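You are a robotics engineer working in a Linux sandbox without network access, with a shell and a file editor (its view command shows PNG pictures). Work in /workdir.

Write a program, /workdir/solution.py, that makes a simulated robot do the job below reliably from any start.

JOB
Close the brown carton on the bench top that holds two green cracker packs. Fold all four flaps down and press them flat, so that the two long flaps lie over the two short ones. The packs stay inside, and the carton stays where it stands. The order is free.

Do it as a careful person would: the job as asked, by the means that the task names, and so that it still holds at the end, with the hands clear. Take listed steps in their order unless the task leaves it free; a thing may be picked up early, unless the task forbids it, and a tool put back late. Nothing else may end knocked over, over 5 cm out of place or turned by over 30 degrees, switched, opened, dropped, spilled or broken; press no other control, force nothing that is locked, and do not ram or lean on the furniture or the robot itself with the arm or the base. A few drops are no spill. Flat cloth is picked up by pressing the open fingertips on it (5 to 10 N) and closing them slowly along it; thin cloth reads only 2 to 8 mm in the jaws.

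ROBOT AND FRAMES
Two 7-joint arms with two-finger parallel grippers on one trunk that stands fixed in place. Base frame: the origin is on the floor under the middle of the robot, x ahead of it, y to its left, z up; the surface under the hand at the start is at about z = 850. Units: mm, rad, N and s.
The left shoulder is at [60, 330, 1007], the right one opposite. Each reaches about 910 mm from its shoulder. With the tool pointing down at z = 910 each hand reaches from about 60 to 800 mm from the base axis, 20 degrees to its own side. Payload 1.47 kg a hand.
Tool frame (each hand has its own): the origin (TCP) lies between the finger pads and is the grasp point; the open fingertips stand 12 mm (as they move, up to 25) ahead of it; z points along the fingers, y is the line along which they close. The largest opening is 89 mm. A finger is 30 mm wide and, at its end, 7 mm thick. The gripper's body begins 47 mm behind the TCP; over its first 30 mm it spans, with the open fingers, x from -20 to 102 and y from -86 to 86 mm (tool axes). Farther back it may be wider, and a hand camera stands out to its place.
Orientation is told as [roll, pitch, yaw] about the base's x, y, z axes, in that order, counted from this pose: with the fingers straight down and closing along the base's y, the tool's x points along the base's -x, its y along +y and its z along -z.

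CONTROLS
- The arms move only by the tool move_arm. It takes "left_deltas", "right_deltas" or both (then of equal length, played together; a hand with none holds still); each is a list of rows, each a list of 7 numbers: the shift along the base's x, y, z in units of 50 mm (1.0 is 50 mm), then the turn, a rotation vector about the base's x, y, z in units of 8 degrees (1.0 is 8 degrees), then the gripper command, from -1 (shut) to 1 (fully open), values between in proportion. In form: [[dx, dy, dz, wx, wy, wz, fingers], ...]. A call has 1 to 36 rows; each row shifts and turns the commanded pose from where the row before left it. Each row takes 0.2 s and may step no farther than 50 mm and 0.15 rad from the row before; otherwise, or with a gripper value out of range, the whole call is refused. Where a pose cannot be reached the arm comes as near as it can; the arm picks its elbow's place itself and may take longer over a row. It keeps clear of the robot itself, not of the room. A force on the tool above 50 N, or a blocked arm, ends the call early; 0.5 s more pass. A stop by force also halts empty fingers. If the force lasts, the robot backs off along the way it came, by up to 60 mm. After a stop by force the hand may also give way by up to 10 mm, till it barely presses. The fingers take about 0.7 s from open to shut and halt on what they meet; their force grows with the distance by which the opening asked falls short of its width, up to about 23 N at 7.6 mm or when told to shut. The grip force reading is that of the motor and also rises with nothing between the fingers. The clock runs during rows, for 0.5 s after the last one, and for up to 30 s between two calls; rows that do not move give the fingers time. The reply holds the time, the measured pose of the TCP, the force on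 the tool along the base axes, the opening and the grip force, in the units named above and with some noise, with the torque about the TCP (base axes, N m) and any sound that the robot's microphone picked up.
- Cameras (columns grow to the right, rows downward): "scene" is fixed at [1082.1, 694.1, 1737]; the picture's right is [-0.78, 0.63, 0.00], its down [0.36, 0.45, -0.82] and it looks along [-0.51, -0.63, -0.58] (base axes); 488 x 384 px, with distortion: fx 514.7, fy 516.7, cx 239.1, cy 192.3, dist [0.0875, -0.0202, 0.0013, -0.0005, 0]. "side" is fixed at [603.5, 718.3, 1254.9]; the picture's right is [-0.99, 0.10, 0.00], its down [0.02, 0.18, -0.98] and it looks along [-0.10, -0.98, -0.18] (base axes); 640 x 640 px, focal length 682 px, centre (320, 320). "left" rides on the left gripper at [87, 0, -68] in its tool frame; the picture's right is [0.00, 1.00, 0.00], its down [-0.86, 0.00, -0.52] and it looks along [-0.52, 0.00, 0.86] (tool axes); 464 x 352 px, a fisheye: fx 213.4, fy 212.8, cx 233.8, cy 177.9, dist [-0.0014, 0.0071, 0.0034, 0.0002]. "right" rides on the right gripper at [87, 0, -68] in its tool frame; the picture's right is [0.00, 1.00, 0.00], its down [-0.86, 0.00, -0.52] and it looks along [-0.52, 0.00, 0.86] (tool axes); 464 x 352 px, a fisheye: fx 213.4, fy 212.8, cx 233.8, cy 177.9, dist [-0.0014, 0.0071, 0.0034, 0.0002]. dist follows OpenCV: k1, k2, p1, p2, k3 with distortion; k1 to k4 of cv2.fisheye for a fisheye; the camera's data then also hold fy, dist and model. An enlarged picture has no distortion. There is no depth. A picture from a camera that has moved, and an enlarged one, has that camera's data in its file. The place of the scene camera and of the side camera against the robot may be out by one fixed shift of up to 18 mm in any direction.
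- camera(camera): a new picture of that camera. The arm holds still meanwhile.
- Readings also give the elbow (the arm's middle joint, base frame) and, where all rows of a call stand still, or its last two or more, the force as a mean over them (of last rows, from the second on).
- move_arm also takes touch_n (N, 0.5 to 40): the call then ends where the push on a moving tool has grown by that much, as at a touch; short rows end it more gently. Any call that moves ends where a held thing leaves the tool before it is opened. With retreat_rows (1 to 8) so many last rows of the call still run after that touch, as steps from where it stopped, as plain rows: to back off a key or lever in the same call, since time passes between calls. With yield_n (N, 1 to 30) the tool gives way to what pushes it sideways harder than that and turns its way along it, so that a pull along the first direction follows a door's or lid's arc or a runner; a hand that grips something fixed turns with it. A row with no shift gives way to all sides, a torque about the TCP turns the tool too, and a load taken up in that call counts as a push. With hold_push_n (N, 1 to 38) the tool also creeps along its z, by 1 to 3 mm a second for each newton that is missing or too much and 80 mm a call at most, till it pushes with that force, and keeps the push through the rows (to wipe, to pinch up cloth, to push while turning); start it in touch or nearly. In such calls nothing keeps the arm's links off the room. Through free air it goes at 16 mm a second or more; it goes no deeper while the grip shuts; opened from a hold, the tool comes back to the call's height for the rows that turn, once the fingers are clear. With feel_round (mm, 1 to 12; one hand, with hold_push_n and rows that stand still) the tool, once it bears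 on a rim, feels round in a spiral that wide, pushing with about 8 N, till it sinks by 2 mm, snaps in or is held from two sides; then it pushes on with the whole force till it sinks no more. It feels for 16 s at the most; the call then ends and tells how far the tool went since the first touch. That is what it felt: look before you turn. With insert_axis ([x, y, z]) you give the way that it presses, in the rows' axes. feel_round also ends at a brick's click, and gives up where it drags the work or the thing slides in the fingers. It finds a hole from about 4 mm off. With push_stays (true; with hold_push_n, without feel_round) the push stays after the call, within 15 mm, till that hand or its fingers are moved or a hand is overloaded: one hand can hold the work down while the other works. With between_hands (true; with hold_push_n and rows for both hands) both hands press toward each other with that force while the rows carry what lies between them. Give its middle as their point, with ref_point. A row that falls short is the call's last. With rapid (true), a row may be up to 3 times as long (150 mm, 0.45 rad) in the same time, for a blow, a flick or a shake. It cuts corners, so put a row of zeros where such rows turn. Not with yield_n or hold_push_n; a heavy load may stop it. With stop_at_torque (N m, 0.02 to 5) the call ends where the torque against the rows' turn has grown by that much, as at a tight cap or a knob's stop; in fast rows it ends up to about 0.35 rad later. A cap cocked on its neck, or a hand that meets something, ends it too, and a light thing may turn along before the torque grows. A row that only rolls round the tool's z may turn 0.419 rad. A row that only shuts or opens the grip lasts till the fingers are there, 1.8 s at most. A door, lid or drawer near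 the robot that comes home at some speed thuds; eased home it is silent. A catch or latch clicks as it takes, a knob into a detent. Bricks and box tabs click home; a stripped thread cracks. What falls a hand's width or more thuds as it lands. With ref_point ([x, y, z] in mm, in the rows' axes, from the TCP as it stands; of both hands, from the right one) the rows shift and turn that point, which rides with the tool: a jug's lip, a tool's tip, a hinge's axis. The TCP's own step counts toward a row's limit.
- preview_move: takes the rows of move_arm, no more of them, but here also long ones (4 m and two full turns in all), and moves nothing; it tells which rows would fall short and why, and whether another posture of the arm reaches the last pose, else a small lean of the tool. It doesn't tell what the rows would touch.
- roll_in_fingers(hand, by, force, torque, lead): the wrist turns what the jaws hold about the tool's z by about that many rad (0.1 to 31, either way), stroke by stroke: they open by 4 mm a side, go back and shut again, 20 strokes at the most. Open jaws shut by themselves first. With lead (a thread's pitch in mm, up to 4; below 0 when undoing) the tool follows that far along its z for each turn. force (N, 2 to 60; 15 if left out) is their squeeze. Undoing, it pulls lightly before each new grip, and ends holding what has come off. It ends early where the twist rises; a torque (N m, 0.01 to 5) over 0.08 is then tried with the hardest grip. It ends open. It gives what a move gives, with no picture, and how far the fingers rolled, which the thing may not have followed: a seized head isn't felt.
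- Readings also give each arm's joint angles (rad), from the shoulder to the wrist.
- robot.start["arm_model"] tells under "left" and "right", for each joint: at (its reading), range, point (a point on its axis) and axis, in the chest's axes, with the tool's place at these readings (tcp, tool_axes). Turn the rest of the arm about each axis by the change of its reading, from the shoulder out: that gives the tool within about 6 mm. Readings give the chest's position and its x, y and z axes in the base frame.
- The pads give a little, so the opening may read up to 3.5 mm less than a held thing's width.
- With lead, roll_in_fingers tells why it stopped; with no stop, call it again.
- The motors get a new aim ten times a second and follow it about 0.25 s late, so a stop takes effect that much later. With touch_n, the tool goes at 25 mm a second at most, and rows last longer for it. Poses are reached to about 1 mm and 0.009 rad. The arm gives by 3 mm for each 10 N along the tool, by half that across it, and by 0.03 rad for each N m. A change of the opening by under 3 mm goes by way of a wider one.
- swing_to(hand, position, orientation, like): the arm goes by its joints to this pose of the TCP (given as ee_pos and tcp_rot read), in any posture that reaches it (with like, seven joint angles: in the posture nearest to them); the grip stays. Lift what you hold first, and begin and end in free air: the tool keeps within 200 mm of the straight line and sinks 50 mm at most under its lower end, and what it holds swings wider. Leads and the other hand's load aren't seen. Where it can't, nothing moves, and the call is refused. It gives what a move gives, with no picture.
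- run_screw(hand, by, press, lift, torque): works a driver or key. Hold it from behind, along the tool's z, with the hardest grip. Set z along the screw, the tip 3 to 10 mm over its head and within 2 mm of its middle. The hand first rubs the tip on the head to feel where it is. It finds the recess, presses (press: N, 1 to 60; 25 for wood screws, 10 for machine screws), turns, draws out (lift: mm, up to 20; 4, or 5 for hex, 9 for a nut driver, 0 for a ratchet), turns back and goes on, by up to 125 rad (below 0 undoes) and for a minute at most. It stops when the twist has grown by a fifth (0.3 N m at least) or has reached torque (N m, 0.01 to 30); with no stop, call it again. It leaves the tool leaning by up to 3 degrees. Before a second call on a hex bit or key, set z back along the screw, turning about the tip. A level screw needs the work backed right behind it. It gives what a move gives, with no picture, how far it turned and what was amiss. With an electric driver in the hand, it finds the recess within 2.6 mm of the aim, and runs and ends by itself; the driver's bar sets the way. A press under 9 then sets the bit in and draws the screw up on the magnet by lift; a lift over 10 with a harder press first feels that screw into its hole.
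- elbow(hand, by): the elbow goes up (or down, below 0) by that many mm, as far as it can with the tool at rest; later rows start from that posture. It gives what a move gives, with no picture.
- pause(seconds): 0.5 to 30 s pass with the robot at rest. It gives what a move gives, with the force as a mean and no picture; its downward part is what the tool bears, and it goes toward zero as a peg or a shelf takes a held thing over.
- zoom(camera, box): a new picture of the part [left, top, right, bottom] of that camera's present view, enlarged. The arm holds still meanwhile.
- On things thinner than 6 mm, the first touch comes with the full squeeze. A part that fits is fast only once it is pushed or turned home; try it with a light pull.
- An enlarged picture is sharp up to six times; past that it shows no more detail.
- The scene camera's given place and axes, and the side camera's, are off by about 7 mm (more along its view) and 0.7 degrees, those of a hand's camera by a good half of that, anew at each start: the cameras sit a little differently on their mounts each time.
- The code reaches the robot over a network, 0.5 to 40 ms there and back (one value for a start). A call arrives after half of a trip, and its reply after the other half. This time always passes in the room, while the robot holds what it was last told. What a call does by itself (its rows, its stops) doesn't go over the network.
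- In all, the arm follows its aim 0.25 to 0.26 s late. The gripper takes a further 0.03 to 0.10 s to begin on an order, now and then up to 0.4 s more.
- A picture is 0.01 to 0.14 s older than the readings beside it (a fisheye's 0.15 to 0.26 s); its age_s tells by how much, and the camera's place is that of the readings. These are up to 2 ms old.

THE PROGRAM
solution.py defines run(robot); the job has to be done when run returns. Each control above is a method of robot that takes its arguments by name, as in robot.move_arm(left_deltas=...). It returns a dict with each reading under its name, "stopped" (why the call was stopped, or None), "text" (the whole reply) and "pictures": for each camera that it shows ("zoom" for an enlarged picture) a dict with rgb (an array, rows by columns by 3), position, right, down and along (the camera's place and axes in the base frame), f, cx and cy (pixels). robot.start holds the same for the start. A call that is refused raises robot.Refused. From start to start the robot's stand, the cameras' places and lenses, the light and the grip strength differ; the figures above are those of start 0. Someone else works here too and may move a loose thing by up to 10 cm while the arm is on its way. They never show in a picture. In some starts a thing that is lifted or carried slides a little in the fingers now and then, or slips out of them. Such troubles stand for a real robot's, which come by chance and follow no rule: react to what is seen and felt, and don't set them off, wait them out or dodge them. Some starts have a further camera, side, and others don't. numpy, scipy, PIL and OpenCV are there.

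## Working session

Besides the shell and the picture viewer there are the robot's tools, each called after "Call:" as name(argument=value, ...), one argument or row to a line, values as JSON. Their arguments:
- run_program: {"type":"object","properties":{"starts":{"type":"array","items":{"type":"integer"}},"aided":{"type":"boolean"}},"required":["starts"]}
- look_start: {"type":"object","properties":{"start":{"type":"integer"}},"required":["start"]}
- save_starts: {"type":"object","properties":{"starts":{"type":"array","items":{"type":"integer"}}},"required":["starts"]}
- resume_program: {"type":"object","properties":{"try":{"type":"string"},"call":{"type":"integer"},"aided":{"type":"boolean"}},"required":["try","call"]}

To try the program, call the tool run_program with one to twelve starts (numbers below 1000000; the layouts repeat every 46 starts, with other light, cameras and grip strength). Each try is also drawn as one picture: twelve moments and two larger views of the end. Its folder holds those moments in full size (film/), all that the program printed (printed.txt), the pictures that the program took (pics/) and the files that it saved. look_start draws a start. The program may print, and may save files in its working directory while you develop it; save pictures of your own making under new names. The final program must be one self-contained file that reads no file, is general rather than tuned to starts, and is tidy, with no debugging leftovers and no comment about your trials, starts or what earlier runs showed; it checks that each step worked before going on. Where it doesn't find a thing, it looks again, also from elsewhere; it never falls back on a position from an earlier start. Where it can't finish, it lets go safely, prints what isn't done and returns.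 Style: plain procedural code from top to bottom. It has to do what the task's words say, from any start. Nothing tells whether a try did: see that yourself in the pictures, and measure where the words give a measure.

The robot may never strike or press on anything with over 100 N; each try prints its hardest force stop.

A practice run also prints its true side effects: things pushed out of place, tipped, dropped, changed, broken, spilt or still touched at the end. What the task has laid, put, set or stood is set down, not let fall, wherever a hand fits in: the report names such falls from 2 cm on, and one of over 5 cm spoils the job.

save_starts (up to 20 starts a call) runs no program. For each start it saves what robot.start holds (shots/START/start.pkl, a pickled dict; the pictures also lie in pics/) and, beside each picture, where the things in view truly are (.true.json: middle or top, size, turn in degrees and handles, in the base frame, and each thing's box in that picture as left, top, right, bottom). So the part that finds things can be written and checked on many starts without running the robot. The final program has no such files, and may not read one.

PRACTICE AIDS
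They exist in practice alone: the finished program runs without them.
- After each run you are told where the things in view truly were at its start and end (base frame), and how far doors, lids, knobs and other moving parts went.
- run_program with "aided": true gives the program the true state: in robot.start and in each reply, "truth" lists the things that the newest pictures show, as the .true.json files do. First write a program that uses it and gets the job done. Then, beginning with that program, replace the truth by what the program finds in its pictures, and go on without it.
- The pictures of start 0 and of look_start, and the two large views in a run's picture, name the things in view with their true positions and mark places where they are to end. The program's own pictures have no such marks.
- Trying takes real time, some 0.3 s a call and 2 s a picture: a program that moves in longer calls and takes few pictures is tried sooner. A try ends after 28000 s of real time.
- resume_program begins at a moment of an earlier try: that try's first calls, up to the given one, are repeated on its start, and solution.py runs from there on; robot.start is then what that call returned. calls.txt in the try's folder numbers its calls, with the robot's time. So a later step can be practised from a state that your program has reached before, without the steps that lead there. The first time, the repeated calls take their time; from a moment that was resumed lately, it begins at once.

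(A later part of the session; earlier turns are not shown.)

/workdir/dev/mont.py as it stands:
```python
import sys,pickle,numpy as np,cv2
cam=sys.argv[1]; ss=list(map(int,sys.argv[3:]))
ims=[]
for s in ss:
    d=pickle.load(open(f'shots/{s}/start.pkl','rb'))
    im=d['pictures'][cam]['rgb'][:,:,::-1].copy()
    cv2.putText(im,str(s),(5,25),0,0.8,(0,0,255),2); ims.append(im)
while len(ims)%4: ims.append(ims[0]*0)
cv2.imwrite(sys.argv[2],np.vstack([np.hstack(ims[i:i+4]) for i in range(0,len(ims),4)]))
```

View /workdir/dev/m1.png

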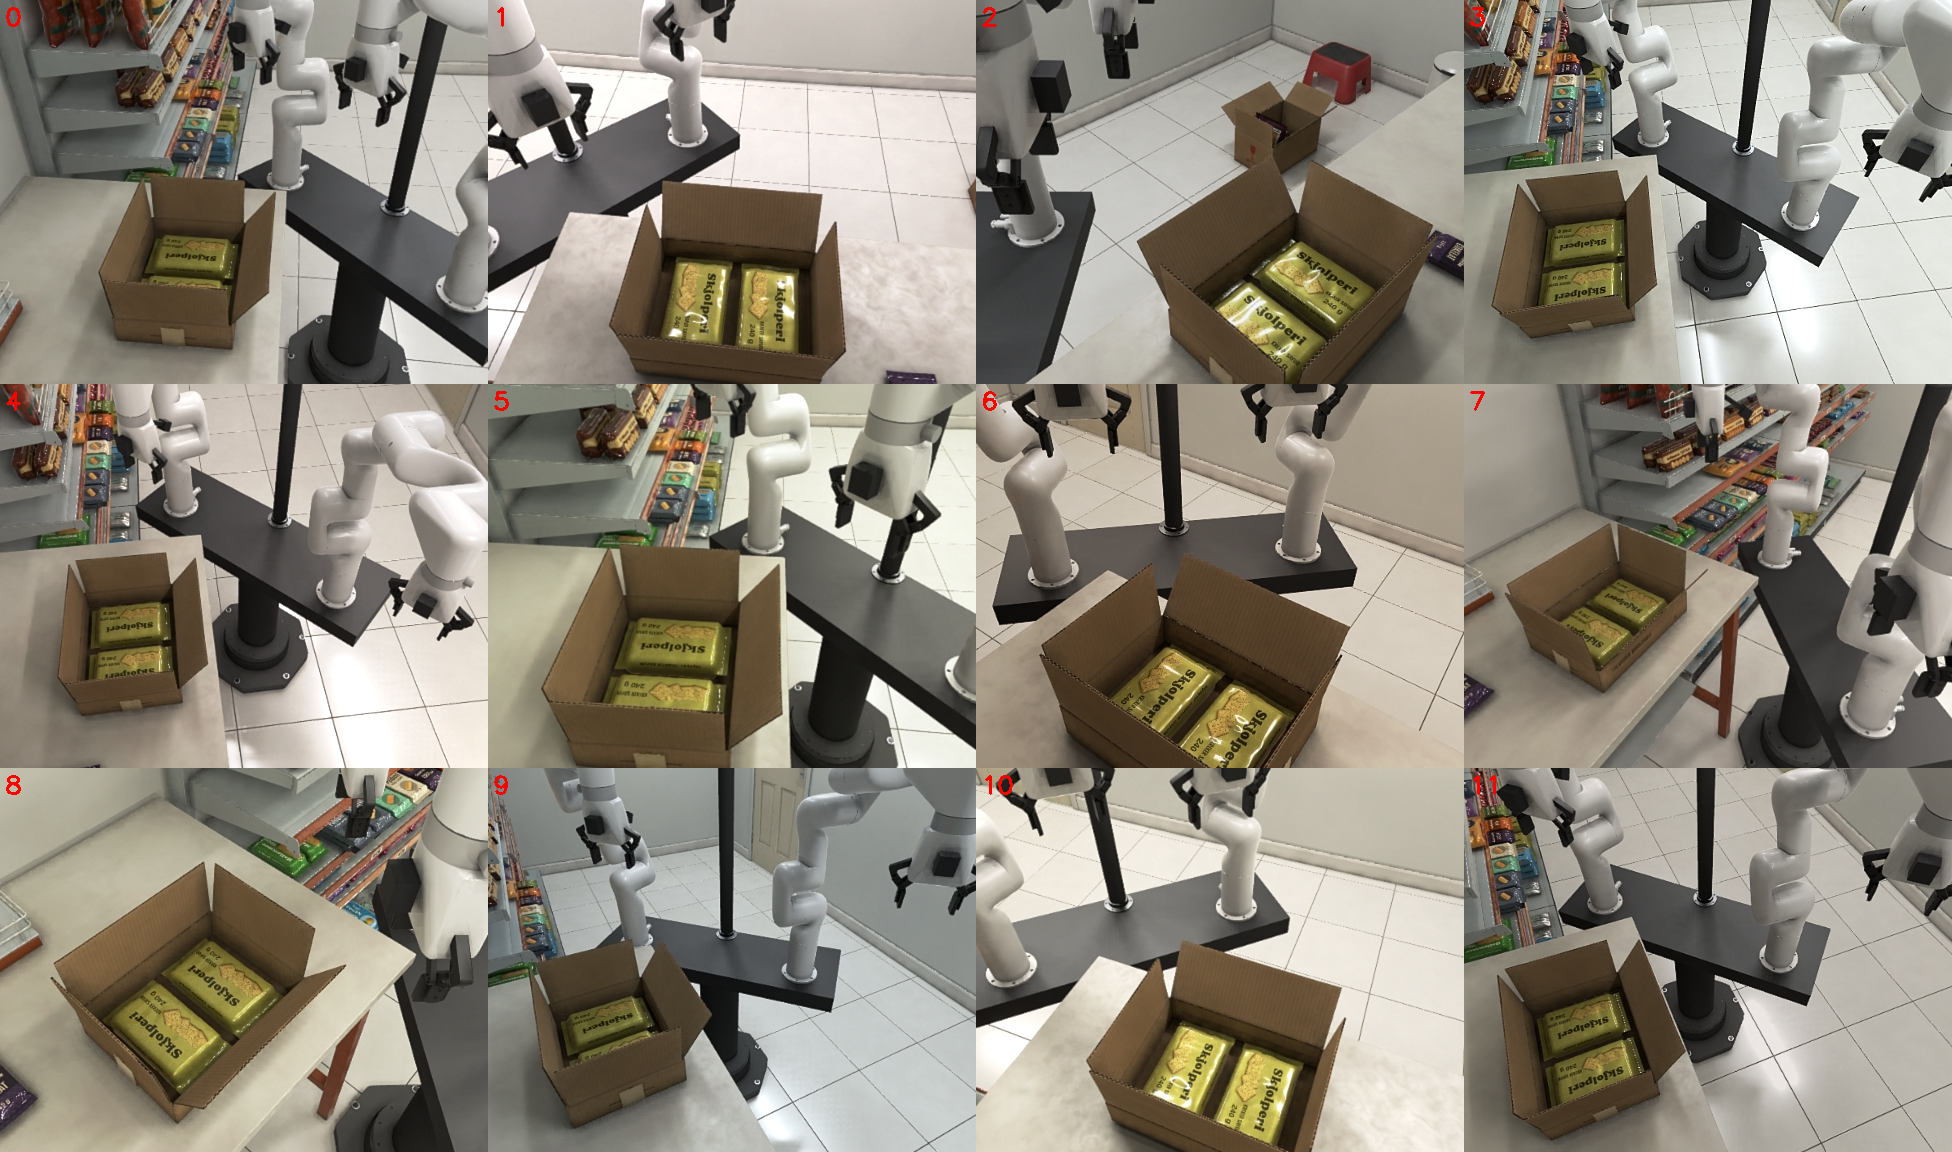

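View /workdir/dev/m2.png

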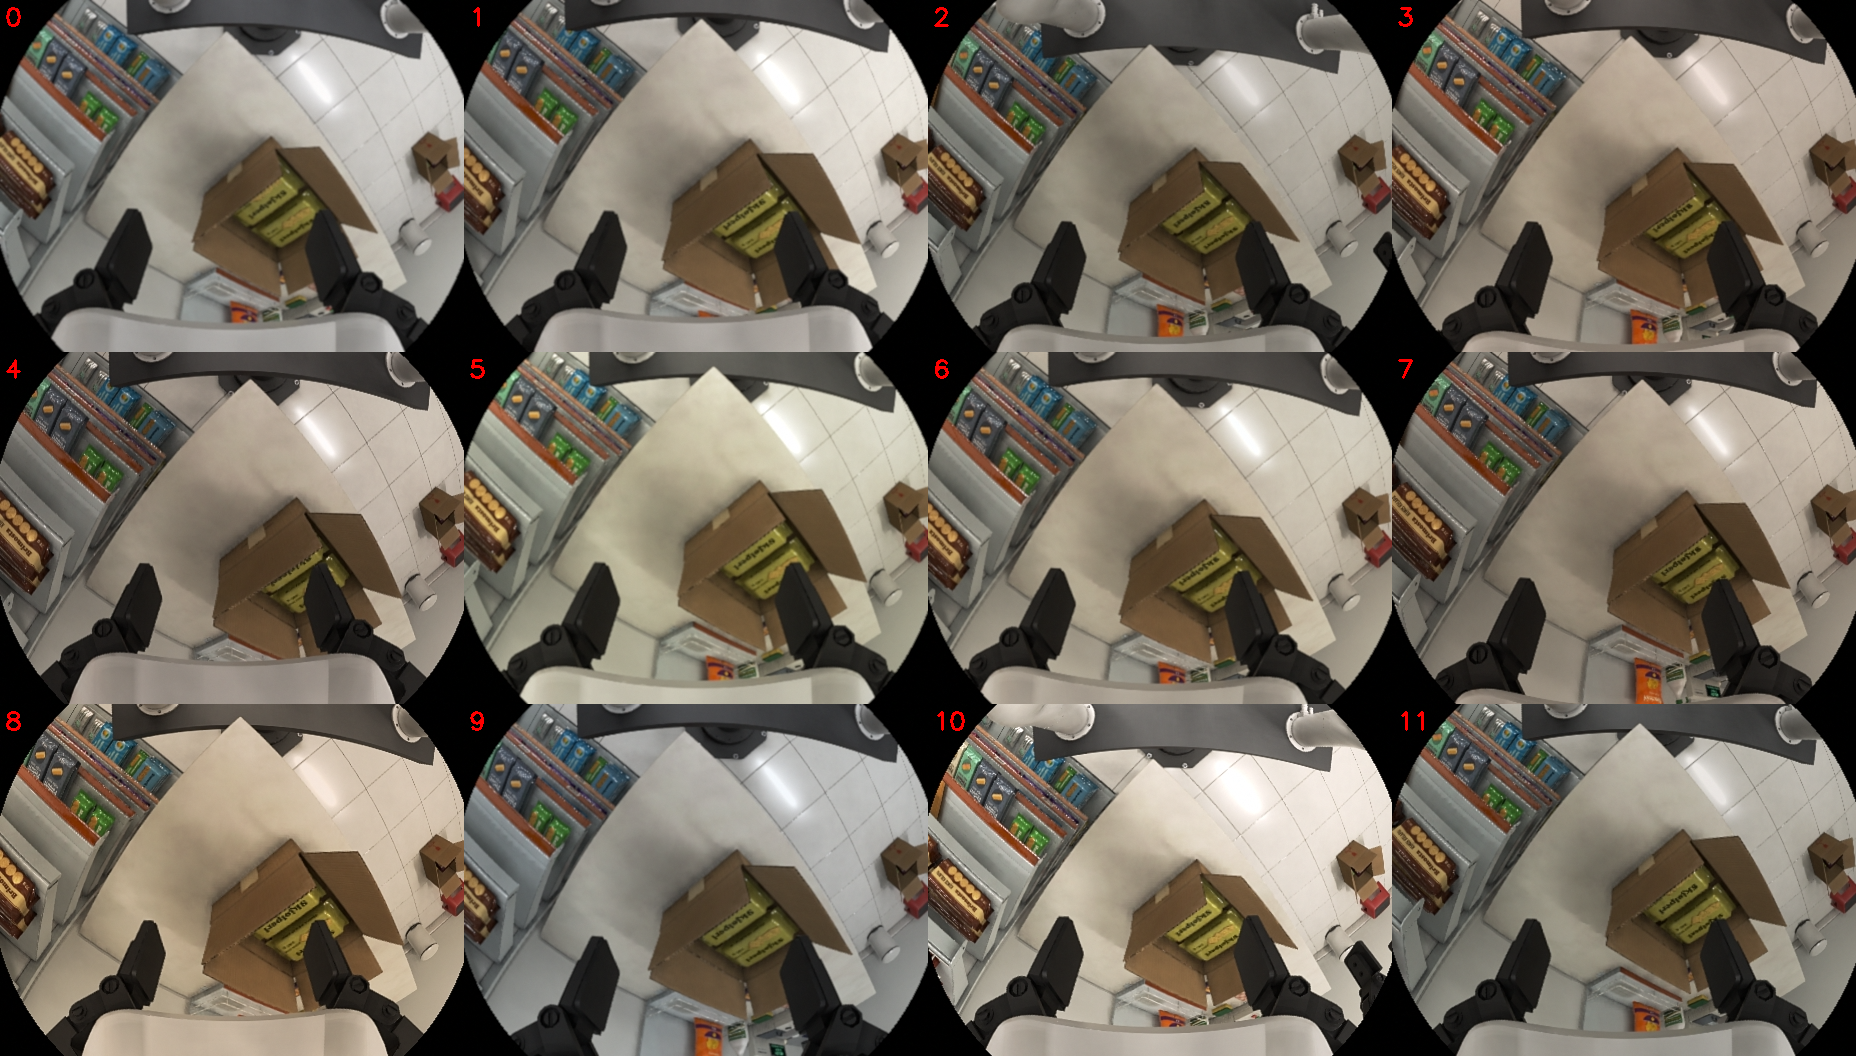

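```bash
cd /workdir; cat > dev/lib.py <<'E'
import numpy as np
from scipy.spatial.transform import Rotation as Rot
R0 = np.diag([-1.0, 1.0, -1.0])
Z = np.array([0, 0, 1.0])
S = {}
def unit(v): v=np.asarray(v,float); return v/np.linalg.norm(v)
def pose_of(r, h): return np.array(r[h+'_ee_pos'],float), Rot.from_euler('xyz', r[h+'_tcp_rot']).as_matrix() @ R0
def init(robot):
    S['r']=robot.start; S['robot']=robot
    for h in ('left','right'):
        S[h]=pose_of(robot.start,h); S['g'+h]=1.0 if robot.start[h+'_opening']>45 else -1.0
def rows_for(h, wps, g, step, astep=0.14):
    p,R=S[h]; rows=[]
    for q,Q in wps:
        if Q is None: Q=R
        d=np.asarray(q,float)-p; w=Rot.from_matrix(Q@R.T).as_rotvec()
        n=max(1,int(np.ceil(max(np.linalg.norm(d)/step,np.linalg.norm(w)/astep))))
        rows+=[list(d/n/50)+list(w/n/np.radians(8))+[g]]*n
        p,R=np.asarray(q,float),Q
    return rows,(p,R)
def go(left=None,right=None,step=45,gl=None,gr=None,quiet=False,**kw):
    robot=S['robot']; plan={}
    if gl is not None: S['gleft']=gl
    if gr is not None: S['gright']=gr
    for h,w in (('left',left),('right',right)):
        if w is not None: plan[h]=rows_for(h,w,S['g'+h],step)
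    n=max(len(v[0]) for v in plan.values())
    for i in range(0,n,36):
        a={h+'_deltas':[[float(x) for x in r] for r in (v[0]+[[0]*6+[S['g'+h]]]*n)[:n][i:i+36]] for h,v in plan.items()}
        r=robot.move_arm(**a,**kw); S['r']=r
        if r['stopped']: break
    for h in plan:
        m=pose_of(r,h); e=m[0]-plan[h][1][0]
        S[h]=m if r['stopped'] else plan[h][1]
        if not quiet: print(' ',h,'t',r['time'],'pos',m[0],'err',e.round(1),'F',r[h+'_wrist_force'],r['stopped'] or '')
    if not quiet: print('     flaps',angles(r))
    return r
def things(r): return {t['name'].replace('spare carton ','').replace(' flap',''):t for t in r.get('truth',[]) if 'flap' in t['name']} if not isinstance(r.get('truth'),dict) else things({'truth':r['truth']['things']})
def angles(r):
    t=things(r)
    return {k:t[k]['now'] for k in ('left','right','front','back') if k in t}, {k:t[k]['pivot'] for k in ('left','right') if k in t}
def tool(z,xhint):
    z=unit(z); x=unit(np.asarray(xhint,float)-z*np.dot(xhint,z)); return np.column_stack([x,np.cross(z,x),z])
E
cat > dev/e1.py <<'E'
def run(robot):
    init(robot)
    print(robot.start['truth'])
    T=things(robot.start)
    for b in ([0,330,460,640],):
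        robot.zoom(camera='side',box=b)
    f=T['right']; P=np.array(f['pivot']); u=unit(np.array(T['left']['pivot'])-P)
    Q=tool(-Z,-u)
    def at(a,r=85): # angle inward from vertical
        a=np.radians(a); d=u*np.sin(a)+Z*np.cos(a); n=-u*np.cos(a)+Z*np.sin(a)
        return P+r*d+n*3
    def tcp(c): return c-u*15+Z*20
    r=go(right=[(tcp(at(-20))+Z*100,Q),(tcp(at(-20)),Q)],gr=-1)
    print(r['text']); print(r.keys(), r['pictures'].keys())
    for a in range(-5,91,15):
        go(right=[(tcp(at(a-7)),Q),(tcp(at(a)),Q)],step=10)
    r=go(right=[(tcp(at(85))+Z*150,Q)],step=20)
    for i in range(3):
        robot.pause(seconds=5); print(angles(robot.camera(camera='scene')))
E
cat dev/lib.py dev/e1.py > solution.py
```

```text
(no output)
```

Call:
run_program(
  starts=[0],
  aided=true,
)

```text
start 0: the program ran to its end; ended at 34 s after 16 calls; force stops 0; side effects: none; picture: runs/004_start0/film.png
truly, at the start (base frame, mm): spare carton left flap middle [769.0, 76.0, 983.0], turned to 7.0 degrees (shut -90.0, open 60.0); spare carton right flap middle [530.0, -162.0, 983.0], turned to 5.0 degrees (shut -90.0, open 60.0); spare carton front flap middle [538.0, 67.0, 977.0], turned to 35.2 degrees (shut -90.0, open 60.0); spare carton back flap middle [738.0, -133.0, 988.0], turned to 4.0 degrees (shut -90.0, open 60.0)
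truly, at the end (base frame, mm): spare carton left flap middle [769.0, 76.0, 983.0], turned to 7.0 degrees (shut -90.0, open 60.0); spare carton right flap middle [577.0, -116.0, 925.0], turned to -87.6 degrees (shut -90.0, open 60.0); spare carton front flap middle [538.0, 67.0, 977.0], turned to 35.3 degrees (shut -90.0, open 60.0); spare carton back flap middle [738.0, -133.0, 988.0], turned to 4.0 degrees (shut -90.0, open 60.0); cracker pack middle [601.0, -92.0, 881.0], turned -45.0 degrees; spare carton middle [649.0, -44.0, 886.0], turned -135.0 degrees; cracker pack middle [700.0, 7.0, 881.0], turned -45.0 degrees
truly, parts that move: spare carton left flap turns from -90 (shut) to 60 (open) degrees: 7 at the start, 7 to 7 on the way, 7 at the end; spare carton right flap turns from -90 (shut) to 60 (open) degrees: 5 at the start, -87.6 to 5 on the way, -87.6 at the end; spare carton front flap turns from -90 (shut) to 60 (open) degrees: 35.2 at the start, 35.2 to 35.3 on the way, 35.3 at the end; spare carton back flap turns from -90 (shut) to 60 (open) degrees: 4 at the start, 4 to 4 on the way, 4 at the end
ight t 4.2 pos [ 514.4 -180.1 1026.2] err [-1.7 -3.1 -0.2] F [0.0, 0.5, 0.0] 
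     flaps ({'left': 7.0, 'right': 5.0, 'front': 35.2, 'back': 4.0}, {'left': [763.0, 71.0, 922.0], 'right': [534.0, -159.0, 922.0]})
  right t 5.8 pos [ 504.8 -184.6 1024.5] err [-26.9 -23.3  -1.7] F [-0.8, 0.4, -0.9] stopped in row 2 (right hand): the arm was blocked (forearm on something outside); the commanded pose is now the measured one
     flaps ({'left': 7.0, 'right': 5.0, 'front': 35.2, 'back': 4.0}, {'left': [763.0, 71.0, 922.0], 'right': [534.0, -159.0, 922.0]})
  right t 8.1 pos [ 516.  -178.6 1022. ] err [-30.8 -32.5   1.7] F [0.4, 0.0, 0.1] stopped in row 4 (right hand): the arm was blocked (forearm on something outside); the commanded pose is now the measured one
     flaps ({'left': 7.0, 'right': 4.3, 'front': 35.2, 'back': 4.0}, {'left': [763.0, 71.0, 922.0], 'right': [534.0, -159.0, 922.0]})
  right t 10.6 pos [ 540.2 -164.  1016.9] err [-20.1 -31.5   7.9] F [0.5, -0.7, -1.7] stopped in row 5 (right hand): the arm was blocked (forearm on something outside); the commanded pose is now the measured one
     flaps ({'left': 7.0, 'right': -14.4, 'front': 35.2, 'back': 4.0}, {'left': [763.0, 71.0, 922.0], 'right': [534.0, -159.0, 922.0]})
  right t 12.6 pos [ 571.3 -121.7  993.5] err [-0.  -0.2  0.3] F [-0.8, 0.8, 0.1] 
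     flaps ({'left': 7.0, 'right': -56.3, 'front': 35.3, 'back': 4.0}, {'left': [763.0, 71.0, 922.0], 'right': [534.0, -159.0, 922.0]})
  right t 13.9 pos [ 579.2 -115.3  974.6] err [ 0.2 -1.5  0.7] F [0.1, -0.3, -0.1] 
     flaps ({'left': 7.0, 'right': -71.4, 'front': 35.3, 'back': 4.0}, {'left': [763.0, 71.0, 922.0], 'right': [534.0, -159.0, 922.0]})
  right t 15.2 pos [ 582.7 -109.8  952.1] err [-0.3  0.  -0.3] F [0.1, 0.0, -0.5] 
     flaps ({'left': 7.0, 'right': -87.6, 'front': 35.3, 'back': 4.0}, {'left': [763.0, 71.0, 922.0], 'right': [534.0, -159.0, 922.0]})
  right t 17.4 pos [ 582.7 -110.2 1103.1] err [-0.3 -0.4  0.7] F [0.0, -0.3, 0.1] 
     flaps ({'left': 7.0, 'right': -87.6, 'front': 35.3, 'back': 4.0}, {'left': [763.0, 71.0, 922.0], 'right': [534.0, -159.0, 922.0]})
({'left': 7.0, 'right': -87.6, 'front': 35.3, 'back': 4.0}, {'left': [763.0, 71.0, 922.0], 'right': [534.0, -159.0, 922.0]})
({'left': 7.0, 'right': -87.6, 'front': 35.3, 'back': 4.0}, {'left': [763.0, 71.0, 922.0], 'right': [534.0, -159.0, 922.0]})
({'left': 7.0, 'right': -87.6, 'front': 35.3, 'back': 4.0}, {'left': [763.0, 71.0, 922.0], 'right': [534.0, -159.0, 922.0]})
```

```bash
cd /workdir; ls runs/004_start0 runs/004_start0/pics | head -40; head -c 4500 runs/004_start0/printed.txt; cat runs/004_start0/calls.txt | cut -c1-200
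```

```text
runs/004_start0:
calls.txt
film
film.png
pics
printed.txt
solution.py

runs/004_start0/pics:
000_left.json
000_left.png
000_right.json
000_right.png
000_scene.json
000_scene.png
000_side.json
000_side.png
001_zoom.json
001_zoom.png
015_scene.json
015_scene.png
018_scene.json
018_scene.png
021_scene.json
021_scene.png
[{'name': 'spare carton left flap', 'centre': [769.0, 76.0, 983.0], 'handles': [[773.0, 81.0, 1038.0]], 'moves': 'turns', 'axis': [-0.71, 0.71, 0.0], 'pivot': [763.0, 71.0, 922.0], 'now': 7.0, 'shut_open': [-90.0, 60.0]}, {'name': 'spare carton right flap', 'centre': [530.0, -162.0, 983.0], 'handles': [[527.0, -166.0, 1038.0]], 'moves': 'turns', 'axis': [0.71, -0.71, 0.0], 'pivot': [534.0, -159.0, 922.0], 'now': 5.0, 'shut_open': [-90.0, 60.0]}, {'name': 'spare carton front flap', 'centre': [538.0, 67.0, 977.0], 'handles': [[516.0, 89.0, 1021.0]], 'moves': 'turns', 'axis': [-0.71, -0.71, 0.0], 'pivot': [562.0, 42.0, 927.0], 'now': 35.2, 'shut_open': [-90.0, 60.0]}, {'name': 'spare carton back flap', 'centre': [738.0, -133.0, 988.0], 'handles': [[741.0, -136.0, 1042.0]], 'moves': 'turns', 'axis': [0.71, 0.71, 0.0], 'pivot': [735.0, -130.0, 927.0], 'now': 4.0, 'shut_open': [-90.0, 60.0]}]
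  right t 2.8 pos [ 500.3 -193.7 1019.7] err [-0.6 -1.5 -1.1] F [0.2, -0.3, -0.2] 
     flaps ({'left': 7.0, 'right': 5.0, 'front': 35.2, 'back': 4.0}, {'left': [763.0, 71.0, 922.0], 'right': [534.0, -159.0, 922.0]})
time: 2.8
left_ee_pos: [298.3, 117.1, 1262.9]
left_tcp_rot: [0.0, 0.0, 0.0]
left_wrist_force: [-0.3, 0.2, 0.2]
left_wrist_torque: [0.01, 0.01, 0.01]
left_opening: 88.9
left_grasp_force: 0.1
left_joint angles: [0.698, -0.311, 0.021, 1.471, 0.007, 1.981, -2.421]
left_elbow: [28.8, 355.7, 1302.5]
right_ee_pos: [500.3, -193.7, 1019.7]
right_tcp_rot: [-0.002, 0.002, 0.786]
right_wrist_force: [0.2, -0.3, -0.2]
right_wrist_torque: [0.01, 0.0, -0.01]
right_opening: 0.0
right_grasp_force: 17.5
right_joint angles: [2.114, -0.976, -1.229, 1.876, -0.901, 1.667, -2.941]
right_elbow: [220.4, -502.9, 1186.8]
right joints allow a turn about the tool's z of: [6.283, -0.175]
chest position: [-0.3, 0.1, 1007.0]
chest axes: [[1.0, 0.0, 0.0], [0.0, 1.0, 0.0], [0.0, 0.0, 1.0]]
dict_keys(['stopped', 'text', 'time', 'left_ee_pos', 'left_tcp_rot', 'left_wrist_force', 'left_wrist_torque', 'left_opening', 'left_grasp_force', 'left_joint angles', 'left_elbow', 'right_ee_pos', 'right_tcp_rot', 'right_wrist_force', 'right_wrist_torque', 'right_opening', 'right_grasp_force', 'right_joint angles', 'right_elbow', "right joints allow a turn about the tool's z of", 'chest position', 'chest axes', 'truth', 'pictures']) dict_keys([])
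  right t 4.2 pos [ 514.4 -180.1 1026.2] err [-1.7 -3.1 -0.2] F [0.0, 0.5, 0.0] 
     flaps ({'left': 7.0, 'right': 5.0, 'front': 35.2, 'back': 4.0}, {'left': [763.0, 71.0, 922.0], 'right': [534.0, -159.0, 922.0]})
  right t 5.8 pos [ 504.8 -184.6 1024.5] err [-26.9 -23.3  -1.7] F [-0.8, 0.4, -0.9] stopped in row 2 (right hand): the arm was blocked (forearm on something outside); the commanded pose is now the measured one
     flaps ({'left': 7.0, 'right': 5.0, 'front': 35.2, 'back': 4.0}, {'left': [763.0, 71.0, 922.0], 'right': [534.0, -159.0, 922.0]})
  right t 8.1 pos [ 516.  -178.6 1022. ] err [-30.8 -32.5   1.7] F [0.4, 0.0, 0.1] stopped in row 4 (right hand): the arm was blocked (forearm on something outside); the commanded pose is now the measured one
     flaps ({'left': 7.0, 'right': 4.3, 'front': 35.2, 'back': 4.0}, {'left': [763.0, 71.0, 922.0], 'right': [534.0, -159.0, 922.0]})
  right t 10.6 pos [ 540.2 -164.  1016.9] err [-20.1 -31.5   7.9] F [0.5, -0.7, -1.7] stopped in row 5 (right hand): the arm was blocked (forearm on something outside); the commanded pose is now the measured one
     flaps ({'left': 7.0, 'right': -14.4, 'front': 35.2, 'back': 4.0}, {'left': [763.0, 71.0, 922.0], 'right': [534.0, -159.0, 922.0]})
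  right t 12.6 pos [ 571.3 -121.7  993.5] err [-0.  -0.2  0.3] F [-0.8, 0.8, 0.1] 
     flaps ({'left': 7.0, 'right': -56.3, 'front': 35.3, 'back': 4.0}, {'left': [763.0, 71.0, 922.0], 'right': [534.0, -159.0, 922.0]})
  right t 13.9 pos [ 579.2 -115.3  974.6] err [ 0.2 -1.5  0.7] F [0.1, -0.3, -0.1] 
     flaps ({'left': 7.0, 'right': -71.4, 'front': 35.3, 'back': 4.0}, {'left': [763.0, 71.0, 922.0], 'right': [534.0, -159.0, 922.0]})
  right t 15.2 pos [ 582.7 -109.8  952.1] err [-0.3  0.  -0.3] F [0.1, 0.0, -0.5] 
     flaps ({'left': 7.0, 'right': -87.6, 'front': 35.3, 'back': 4.0}, {'left': [763.0, 71.0, 922.0], 'right': [534.0, -159.0, 922.0]})
  right t 17.4 pos [ 582.7 -110.2 1103.1] err [-0.3 -0.4  0.7] F [0.0, -0.3, 0.1] 
     flaps ({'left': 7.0, 'right': -87.6, 'front': 35.3, 'back': 4.0}, {'left': [763.0, 71.0, 922.0], 'right': [534.0, -159.0, 922.0]})
({'left': 7.0, 'right': -87.6, 'front'1 0.2 s zoom
2 2.8 s move_arm
3 4.2 s move_arm
4 5.8 s move_arm
5 8.1 s move_arm
6 10.6 s move_arm
7 12.6 s move_arm
8 13.9 s move_arm
9 15.2 s move_arm
10 17.4 s move_arm
11 22.9 s pause
12 22.9 s camera
13 28.5 s pause
14 28.5 s camera
15 34.0 s pause
16 34.0 s camera
```

View /workdir/runs/004_start0/film.png

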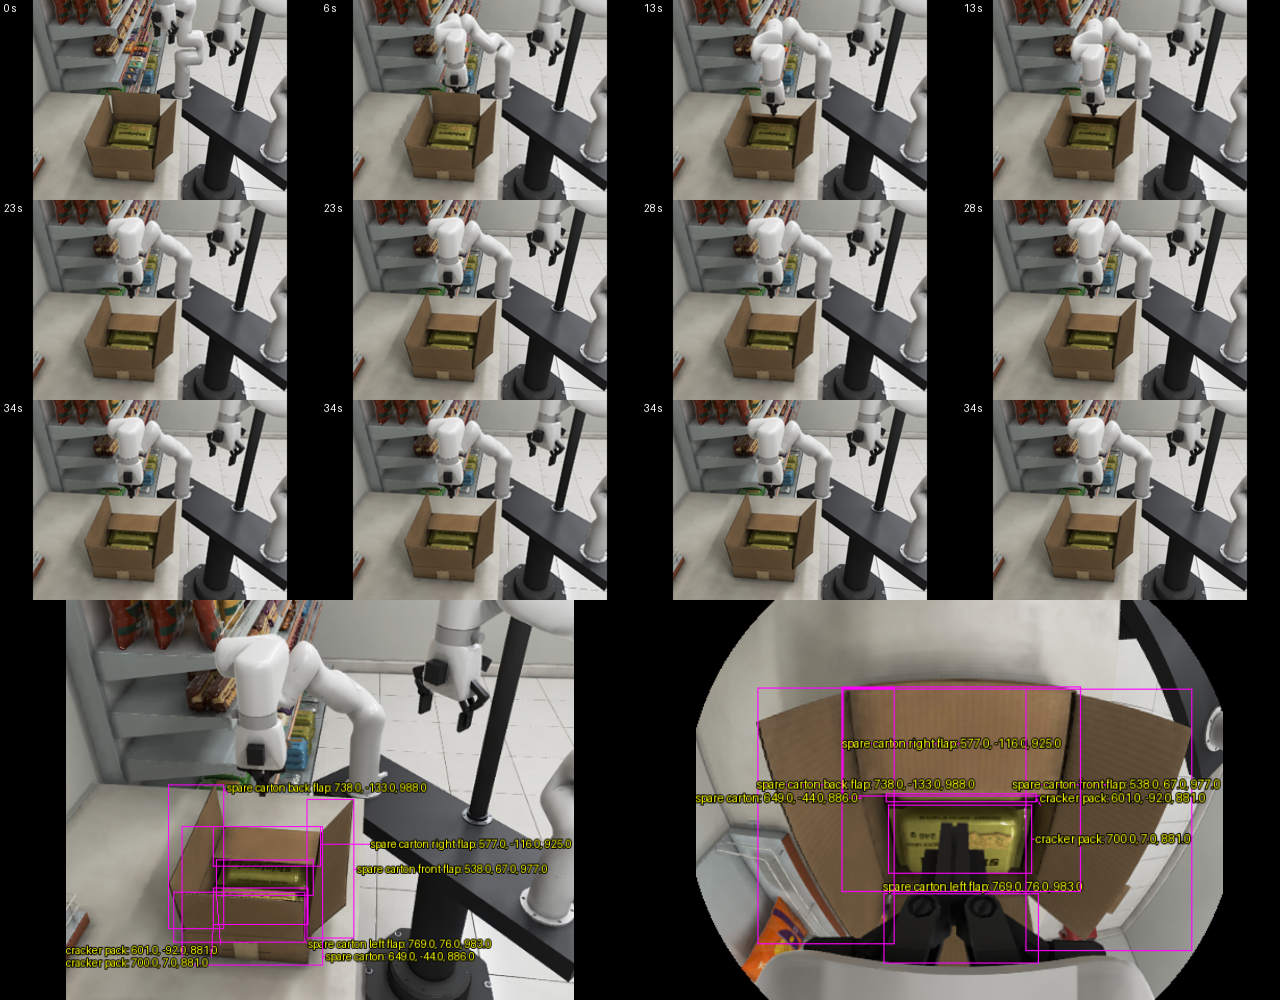

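```bash
cd /workdir; python3 dev/mont.py side dev/m1.png 3 6 9 12 15 18 21 24; python3 -c "
import cv2
im=cv2.imread('dev/m1.png'); cv2.imwrite('dev/m1.png',cv2.resize(im,None,fx=0.75,fy=0.75,interpolation=cv2.INTER_AREA))"
python3 - <<'E'
import json,glob
for s in (0,1,2,29,31,43):
    th={}
    for f in glob.glob(f'shots/{s}/pics/*.true.json'):
        for t in json.load(open(f))['things']:
            if 'flap' not in t['name']: th[t['name']+str(t.get('centre'))]=t
    for t in th.values(): print(s,t)
E
```

```text
1 {'name': 'cracker pack', 'centre': [601.0, -21.0, 881.0], 'size': [210.0, 121.0, 50.0], 'yaw': -45.0, 'tilt': 0, 'foot_top_z': [856.0, 906.0], 'box': [119, 177, 187, 233]}
1 {'name': 'cookie pack', 'centre': [393.0, -510.0, 1092.0], 'size': [174.0, 56.0, 67.0], 'yaw': -138.0, 'tilt': 0, 'foot_top_z': [1059.0, 1126.0], 'box': [-12, 189, -7, 202]}
29 {'name': 'cookie pack', 'centre': [358.0, -546.0, 1092.0], 'size': [174.0, 56.0, 67.0], 'yaw': -138.0, 'tilt': 0, 'foot_top_z': [1059.0, 1126.0]}
29 {'name': 'cracker pack', 'centre': [566.0, -56.0, 881.0], 'size': [210.0, 121.0, 50.0], 'yaw': -45.0, 'tilt': 0, 'foot_top_z': [856.0, 906.0], 'box': [109, 153, 182, 227]}
29 {'name': 'cookie pack', 'centre': [402.0, -590.0, 1092.0], 'size': [174.0, 55.0, 67.0], 'yaw': -134.0, 'tilt': 0, 'foot_top_z': [1059.0, 1126.0]}
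29 {'name': 'crisp bag', 'centre': [357.0, -592.0, 1351.0], 'size': [220.0, 82.0, 239.0], 'yaw': -120.0, 'tilt': 0, 'foot_top_z': [1232.0, 1471.0]}
29 {'name': 'spare carton', 'centre': [613.0, -9.0, 886.0], 'size': [328.0, 248.0, 72.0], 'yaw': -135.0, 'tilt': 0, 'foot_top_z': [850.0, 922.0], 'box': [92, 126, 244, 269]}
31 {'name': 'cookie pack', 'centre': [394.0, -510.0, 1092.0], 'size': [174.0, 56.0, 67.0], 'yaw': -138.0, 'tilt': 0, 'foot_top_z': [1059.0, 1126.0]}
31 {'name': 'cracker pack', 'centre': [601.0, -21.0, 881.0], 'size': [210.0, 121.0, 50.0], 'yaw': -45.0, 'tilt': 0, 'foot_top_z': [856.0, 906.0], 'box': [121, 183, 198, 248]}
31 {'name': 'cookie pack', 'centre': [437.0, -555.0, 1092.0], 'size': [174.0, 55.0, 67.0], 'yaw': -134.0, 'tilt': 0, 'foot_top_z': [1059.0, 1126.0]}
31 {'name': 'crisp bag', 'centre': [393.0, -556.0, 1351.0], 'size': [220.0, 82.0, 239.0], 'yaw': -120.0, 'tilt': 0, 'foot_top_z': [1232.0, 1471.0]}
31 {'name': 'spare carton', 'centre': [649.0, 27.0, 886.0], 'size': [328.0, 248.0, 72.0], 'yaw': -135.0, 'tilt': 0, 'foot_top_z': [850.0, 922.0], 'box': [101, 151, 263, 287]}
43 {'name': 'cracker pack', 'centre': [566.0, -56.0, 881.0], 'size': [210.0, 121.0, 50.0], 'yaw': -45.0, 'tilt': 0, 'foot_top_z': [856.0, 906.0], 'box': [108, 155, 178, 222]}
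43 {'name': 'cookie pack', 'centre': [358.0, -546.0, 1092.0], 'size': [174.0, 56.0, 67.0], 'yaw': -138.0, 'tilt': 0, 'foot_top_z': [1059.0, 1126.0]}
43 {'name': 'cookie pack', 'centre': [402.0, -590.0, 1092.0], 'size': [174.0, 55.0, 67.0], 'yaw': -134.0, 'tilt': 0, 'foot_top_z': [1059.0, 1126.0]}
43 {'name': 'spare carton', 'centre': [613.0, -9.0, 886.0], 'size': [328.0, 248.0, 72.0], 'yaw': -135.0, 'tilt': 0, 'foot_top_z': [850.0, 922.0], 'box': [91, 129, 238, 267]}
43 {'name': 'crisp bag', 'centre': [357.0, -592.0, 1351.0], 'size': [220.0, 82.0, 239.0], 'yaw': -120.0, 'tilt': 0, 'foot_top_z': [1232.0, 1471.0]}
```

View /workdir/dev/m1.png

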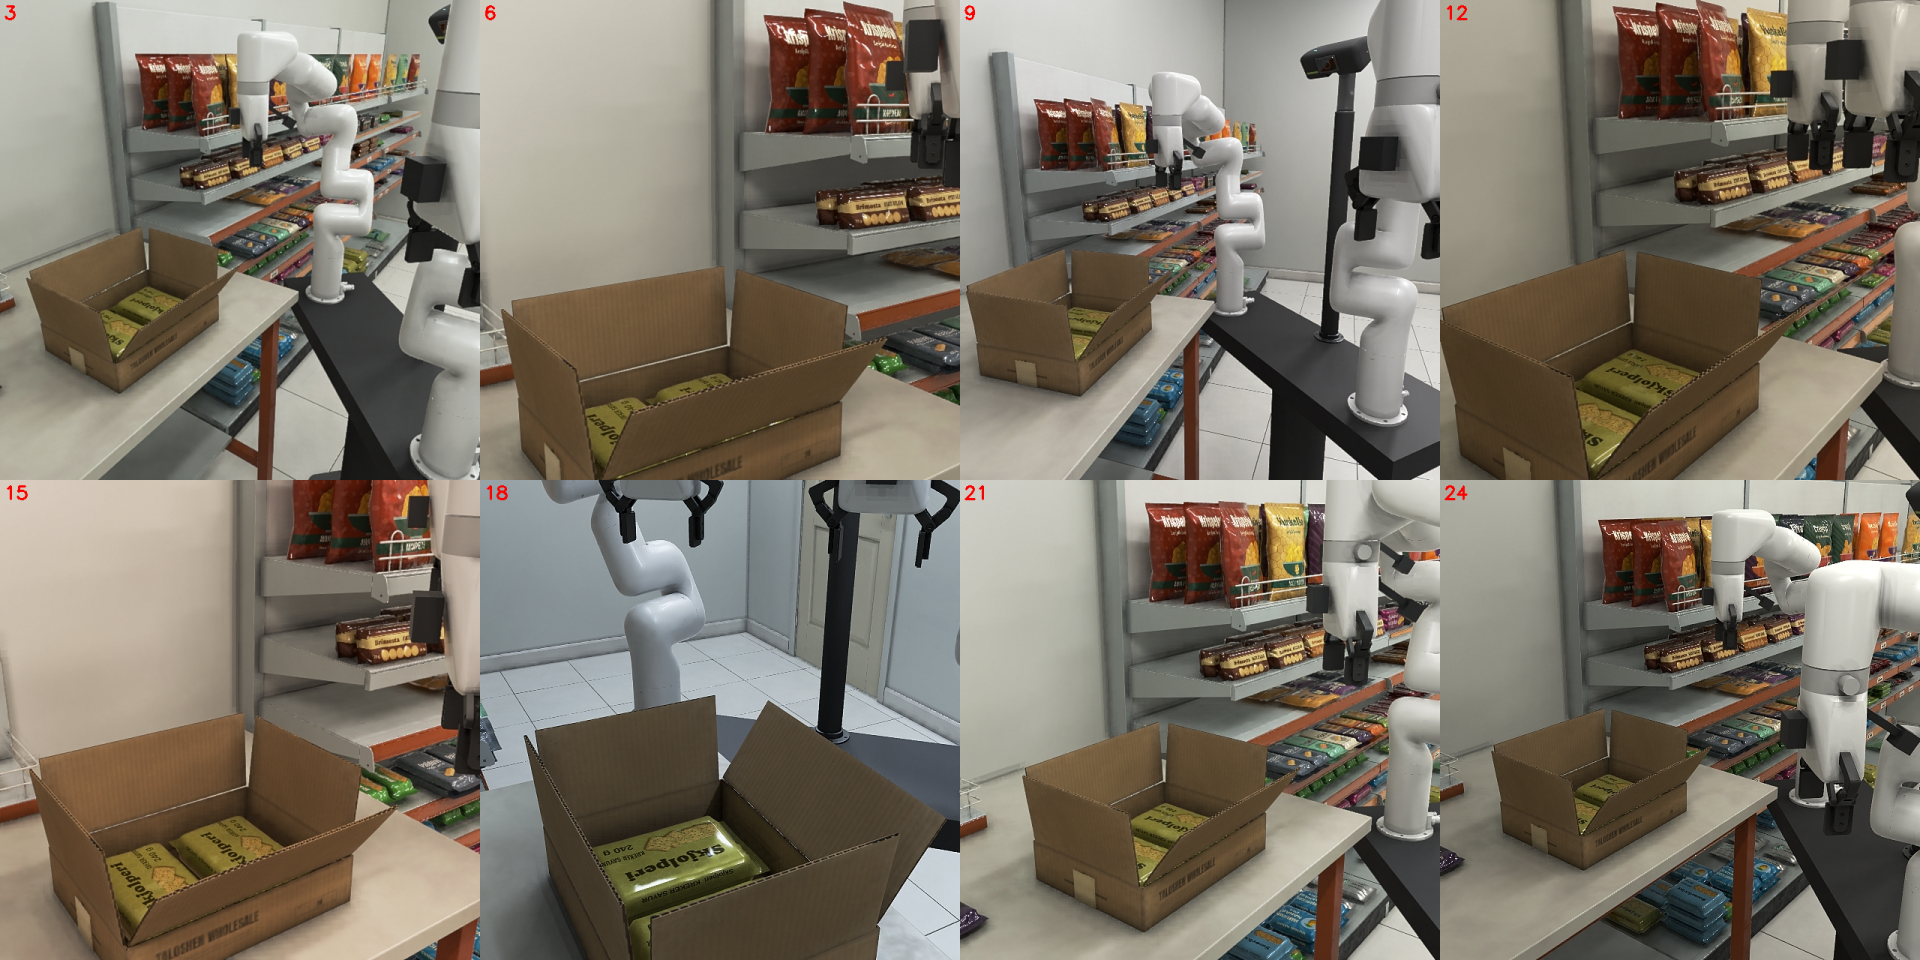

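```bash
cd /workdir; python3 - <<'E'
import pickle,cv2,numpy as np
ims=[]
for s,c in ((0,'side'),(6,'scene'),(9,'right'),(0,'scene')):
    d=pickle.load(open(f'shots/{s}/start.pkl','rb')); print(s,c,d['pictures'][c]['position'])
for s in range(0,60):
    d=pickle.load(open(f'shots/{s}/start.pkl','rb')); print(s,d['pictures']['side']['position'],d['pictures']['scene']['position'], d['pictures']['scene']['rgb'].shape, d['pictures']['right']['rgb'].shape, d['right_joint angles'] if s<12 else '') if s<24 else None
d=pickle.load(open(f'shots/0/start.pkl','rb'))
a=cv2.resize(d['pictures']['right']['rgb'][:,:,::-1],None,fx=2,fy=2,interpolation=cv2.INTER_CUBIC)
b=cv2.resize(d['pictures']['scene']['rgb'][:352,:,::-1],None,fx=2,fy=2,interpolation=cv2.INTER_CUBIC)
cv2.imwrite('dev/m1.png',np.hstack([a,b]))
E
```

```text
0 side [ 603.5  718.3 1254.9]
6 scene [1115.6  -96.5 1551.8]
9 right [ 273.3 -154.1 1286.7]
0 scene [1082.1  694.1 1737. ]
0 [ 603.5  718.3 1254.9] [1082.1  694.1 1737. ] (384, 488, 3) (352, 464, 3) [0.956, -0.265, -0.325, 1.391, -0.093, 1.998, -2.538]
1 [ 495.6  757.2 1352.4] [ 918.6 -213.1 1675.1] (384, 488, 3) (352, 464, 3) [0.866, -0.227, -0.211, 1.578, -0.049, 1.785, -2.494]
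2 [ 451.8  717.9 1322.6] [ 493.2 -542.1 1595.3] (384, 488, 3) (352, 464, 3) [0.757, -0.311, -0.023, 1.452, -0.009, 2.0, -2.409]
3 [ 574.6  895.7 1470.5] [ 856.1  490.1 1780.5] (384, 488, 3) (352, 464, 3) [1.208, -0.44, -0.466, 1.599, -0.206, 1.934, -2.435]
4 [ 458.2 1021.2 1348.4] [1050.6  686.  2047.4] (384, 488, 3) (352, 464, 3) [1.03, -0.325, -0.351, 1.658, -0.113, 1.789, -2.471]
5 [ 419.  1054.7 1398.8] [ 877.3  462.1 1556.5] (384, 488, 3) (352, 464, 3) [1.215, -0.401, -0.475, 1.574, -0.192, 1.923, -2.436]
6 [ 453.2  714.1 1270. ] [1115.6  -96.5 1551.8] (384, 488, 3) (352, 464, 3) [1.227, -0.443, -0.478, 1.658, -0.208, 1.876, -2.417]
7 [1223.5   26.  1387.3] [ 579.8  825.1 1624.1] (384, 488, 3) (352, 464, 3) [1.03, -0.236, -0.365, 1.428, -0.089, 1.934, -2.499]
8 [1205.8   59.6 1325.6] [ 556.5  496.6 1658.1] (384, 488, 3) (352, 464, 3) [1.148, -0.408, -0.435, 1.733, -0.171, 1.778, -2.431]
9 [ 808.7  929.6 1324.1] [1162.4  415.5 1594.3] (384, 488, 3) (352, 464, 3) [1.232, -0.37, -0.49, 1.613, -0.178, 1.854, -2.421]
10 [ 441.9  728.4 1342.9] [1023.7 -124.5 1651.9] (384, 488, 3) (352, 464, 3) [0.595, -0.23, 0.126, 1.365, 0.028, 2.004, -2.414]
11 [ 704.6  912.9 1343.2] [ 893.   405.9 1782. ] (384, 488, 3) (352, 464, 3) [1.175, -0.311, -0.469, 1.4, -0.154, 2.016, -2.484]
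12 [ 658.1  668.9 1298.3] [1012.4  216.4 1617.6] (384, 488, 3) (352, 464, 3) 
13 [ 173.2  644.9 1418.6] [ 716.9  520.3 1661.7] (384, 488, 3) (352, 464, 3) 
14 [1230.1  137.7 1388.7] [1087.2  628.4 1990.9] (384, 488, 3) (352, 464, 3) 
15 [ 463.5  669.8 1376. ] [1028.1  318.3 1544.7] (384, 488, 3) (352, 464, 3) 
16 [ 180.  1003.9 1459.5] [ 982.8  410.4 1570.6] (384, 488, 3) (352, 464, 3) 
17 [ 638.   950.  1452.3] [ 939.   306.4 1829.3] (384, 488, 3) (352, 464, 3) 
18 [1205.1  162.7 1366.2] [ 956.4 -342.4 1642.8] (384, 488, 3) (352, 464, 3) 
19 [ 486.   765.8 1265.8] [1148.8  222.4 1484.8] (384, 488, 3) (352, 464, 3) 
20 [ 414.2 1005.2 1543.8] [ 974.8  408.6 1514.5] (384, 488, 3) (352, 464, 3) 
21 [ 696.3  998.3 1412.8] [1050.4  338.9 1492.3] (384, 488, 3) (352, 464, 3) 
22 [ 658.2 1108.7 1272.1] [ 982.8  689.6 1861. ] (384, 488, 3) (352, 464, 3) 
23 [ 576.5 1018.5 1252.5] [ 940.2  480.5 1763.9] (384, 488, 3) (352, 464, 3) 
```

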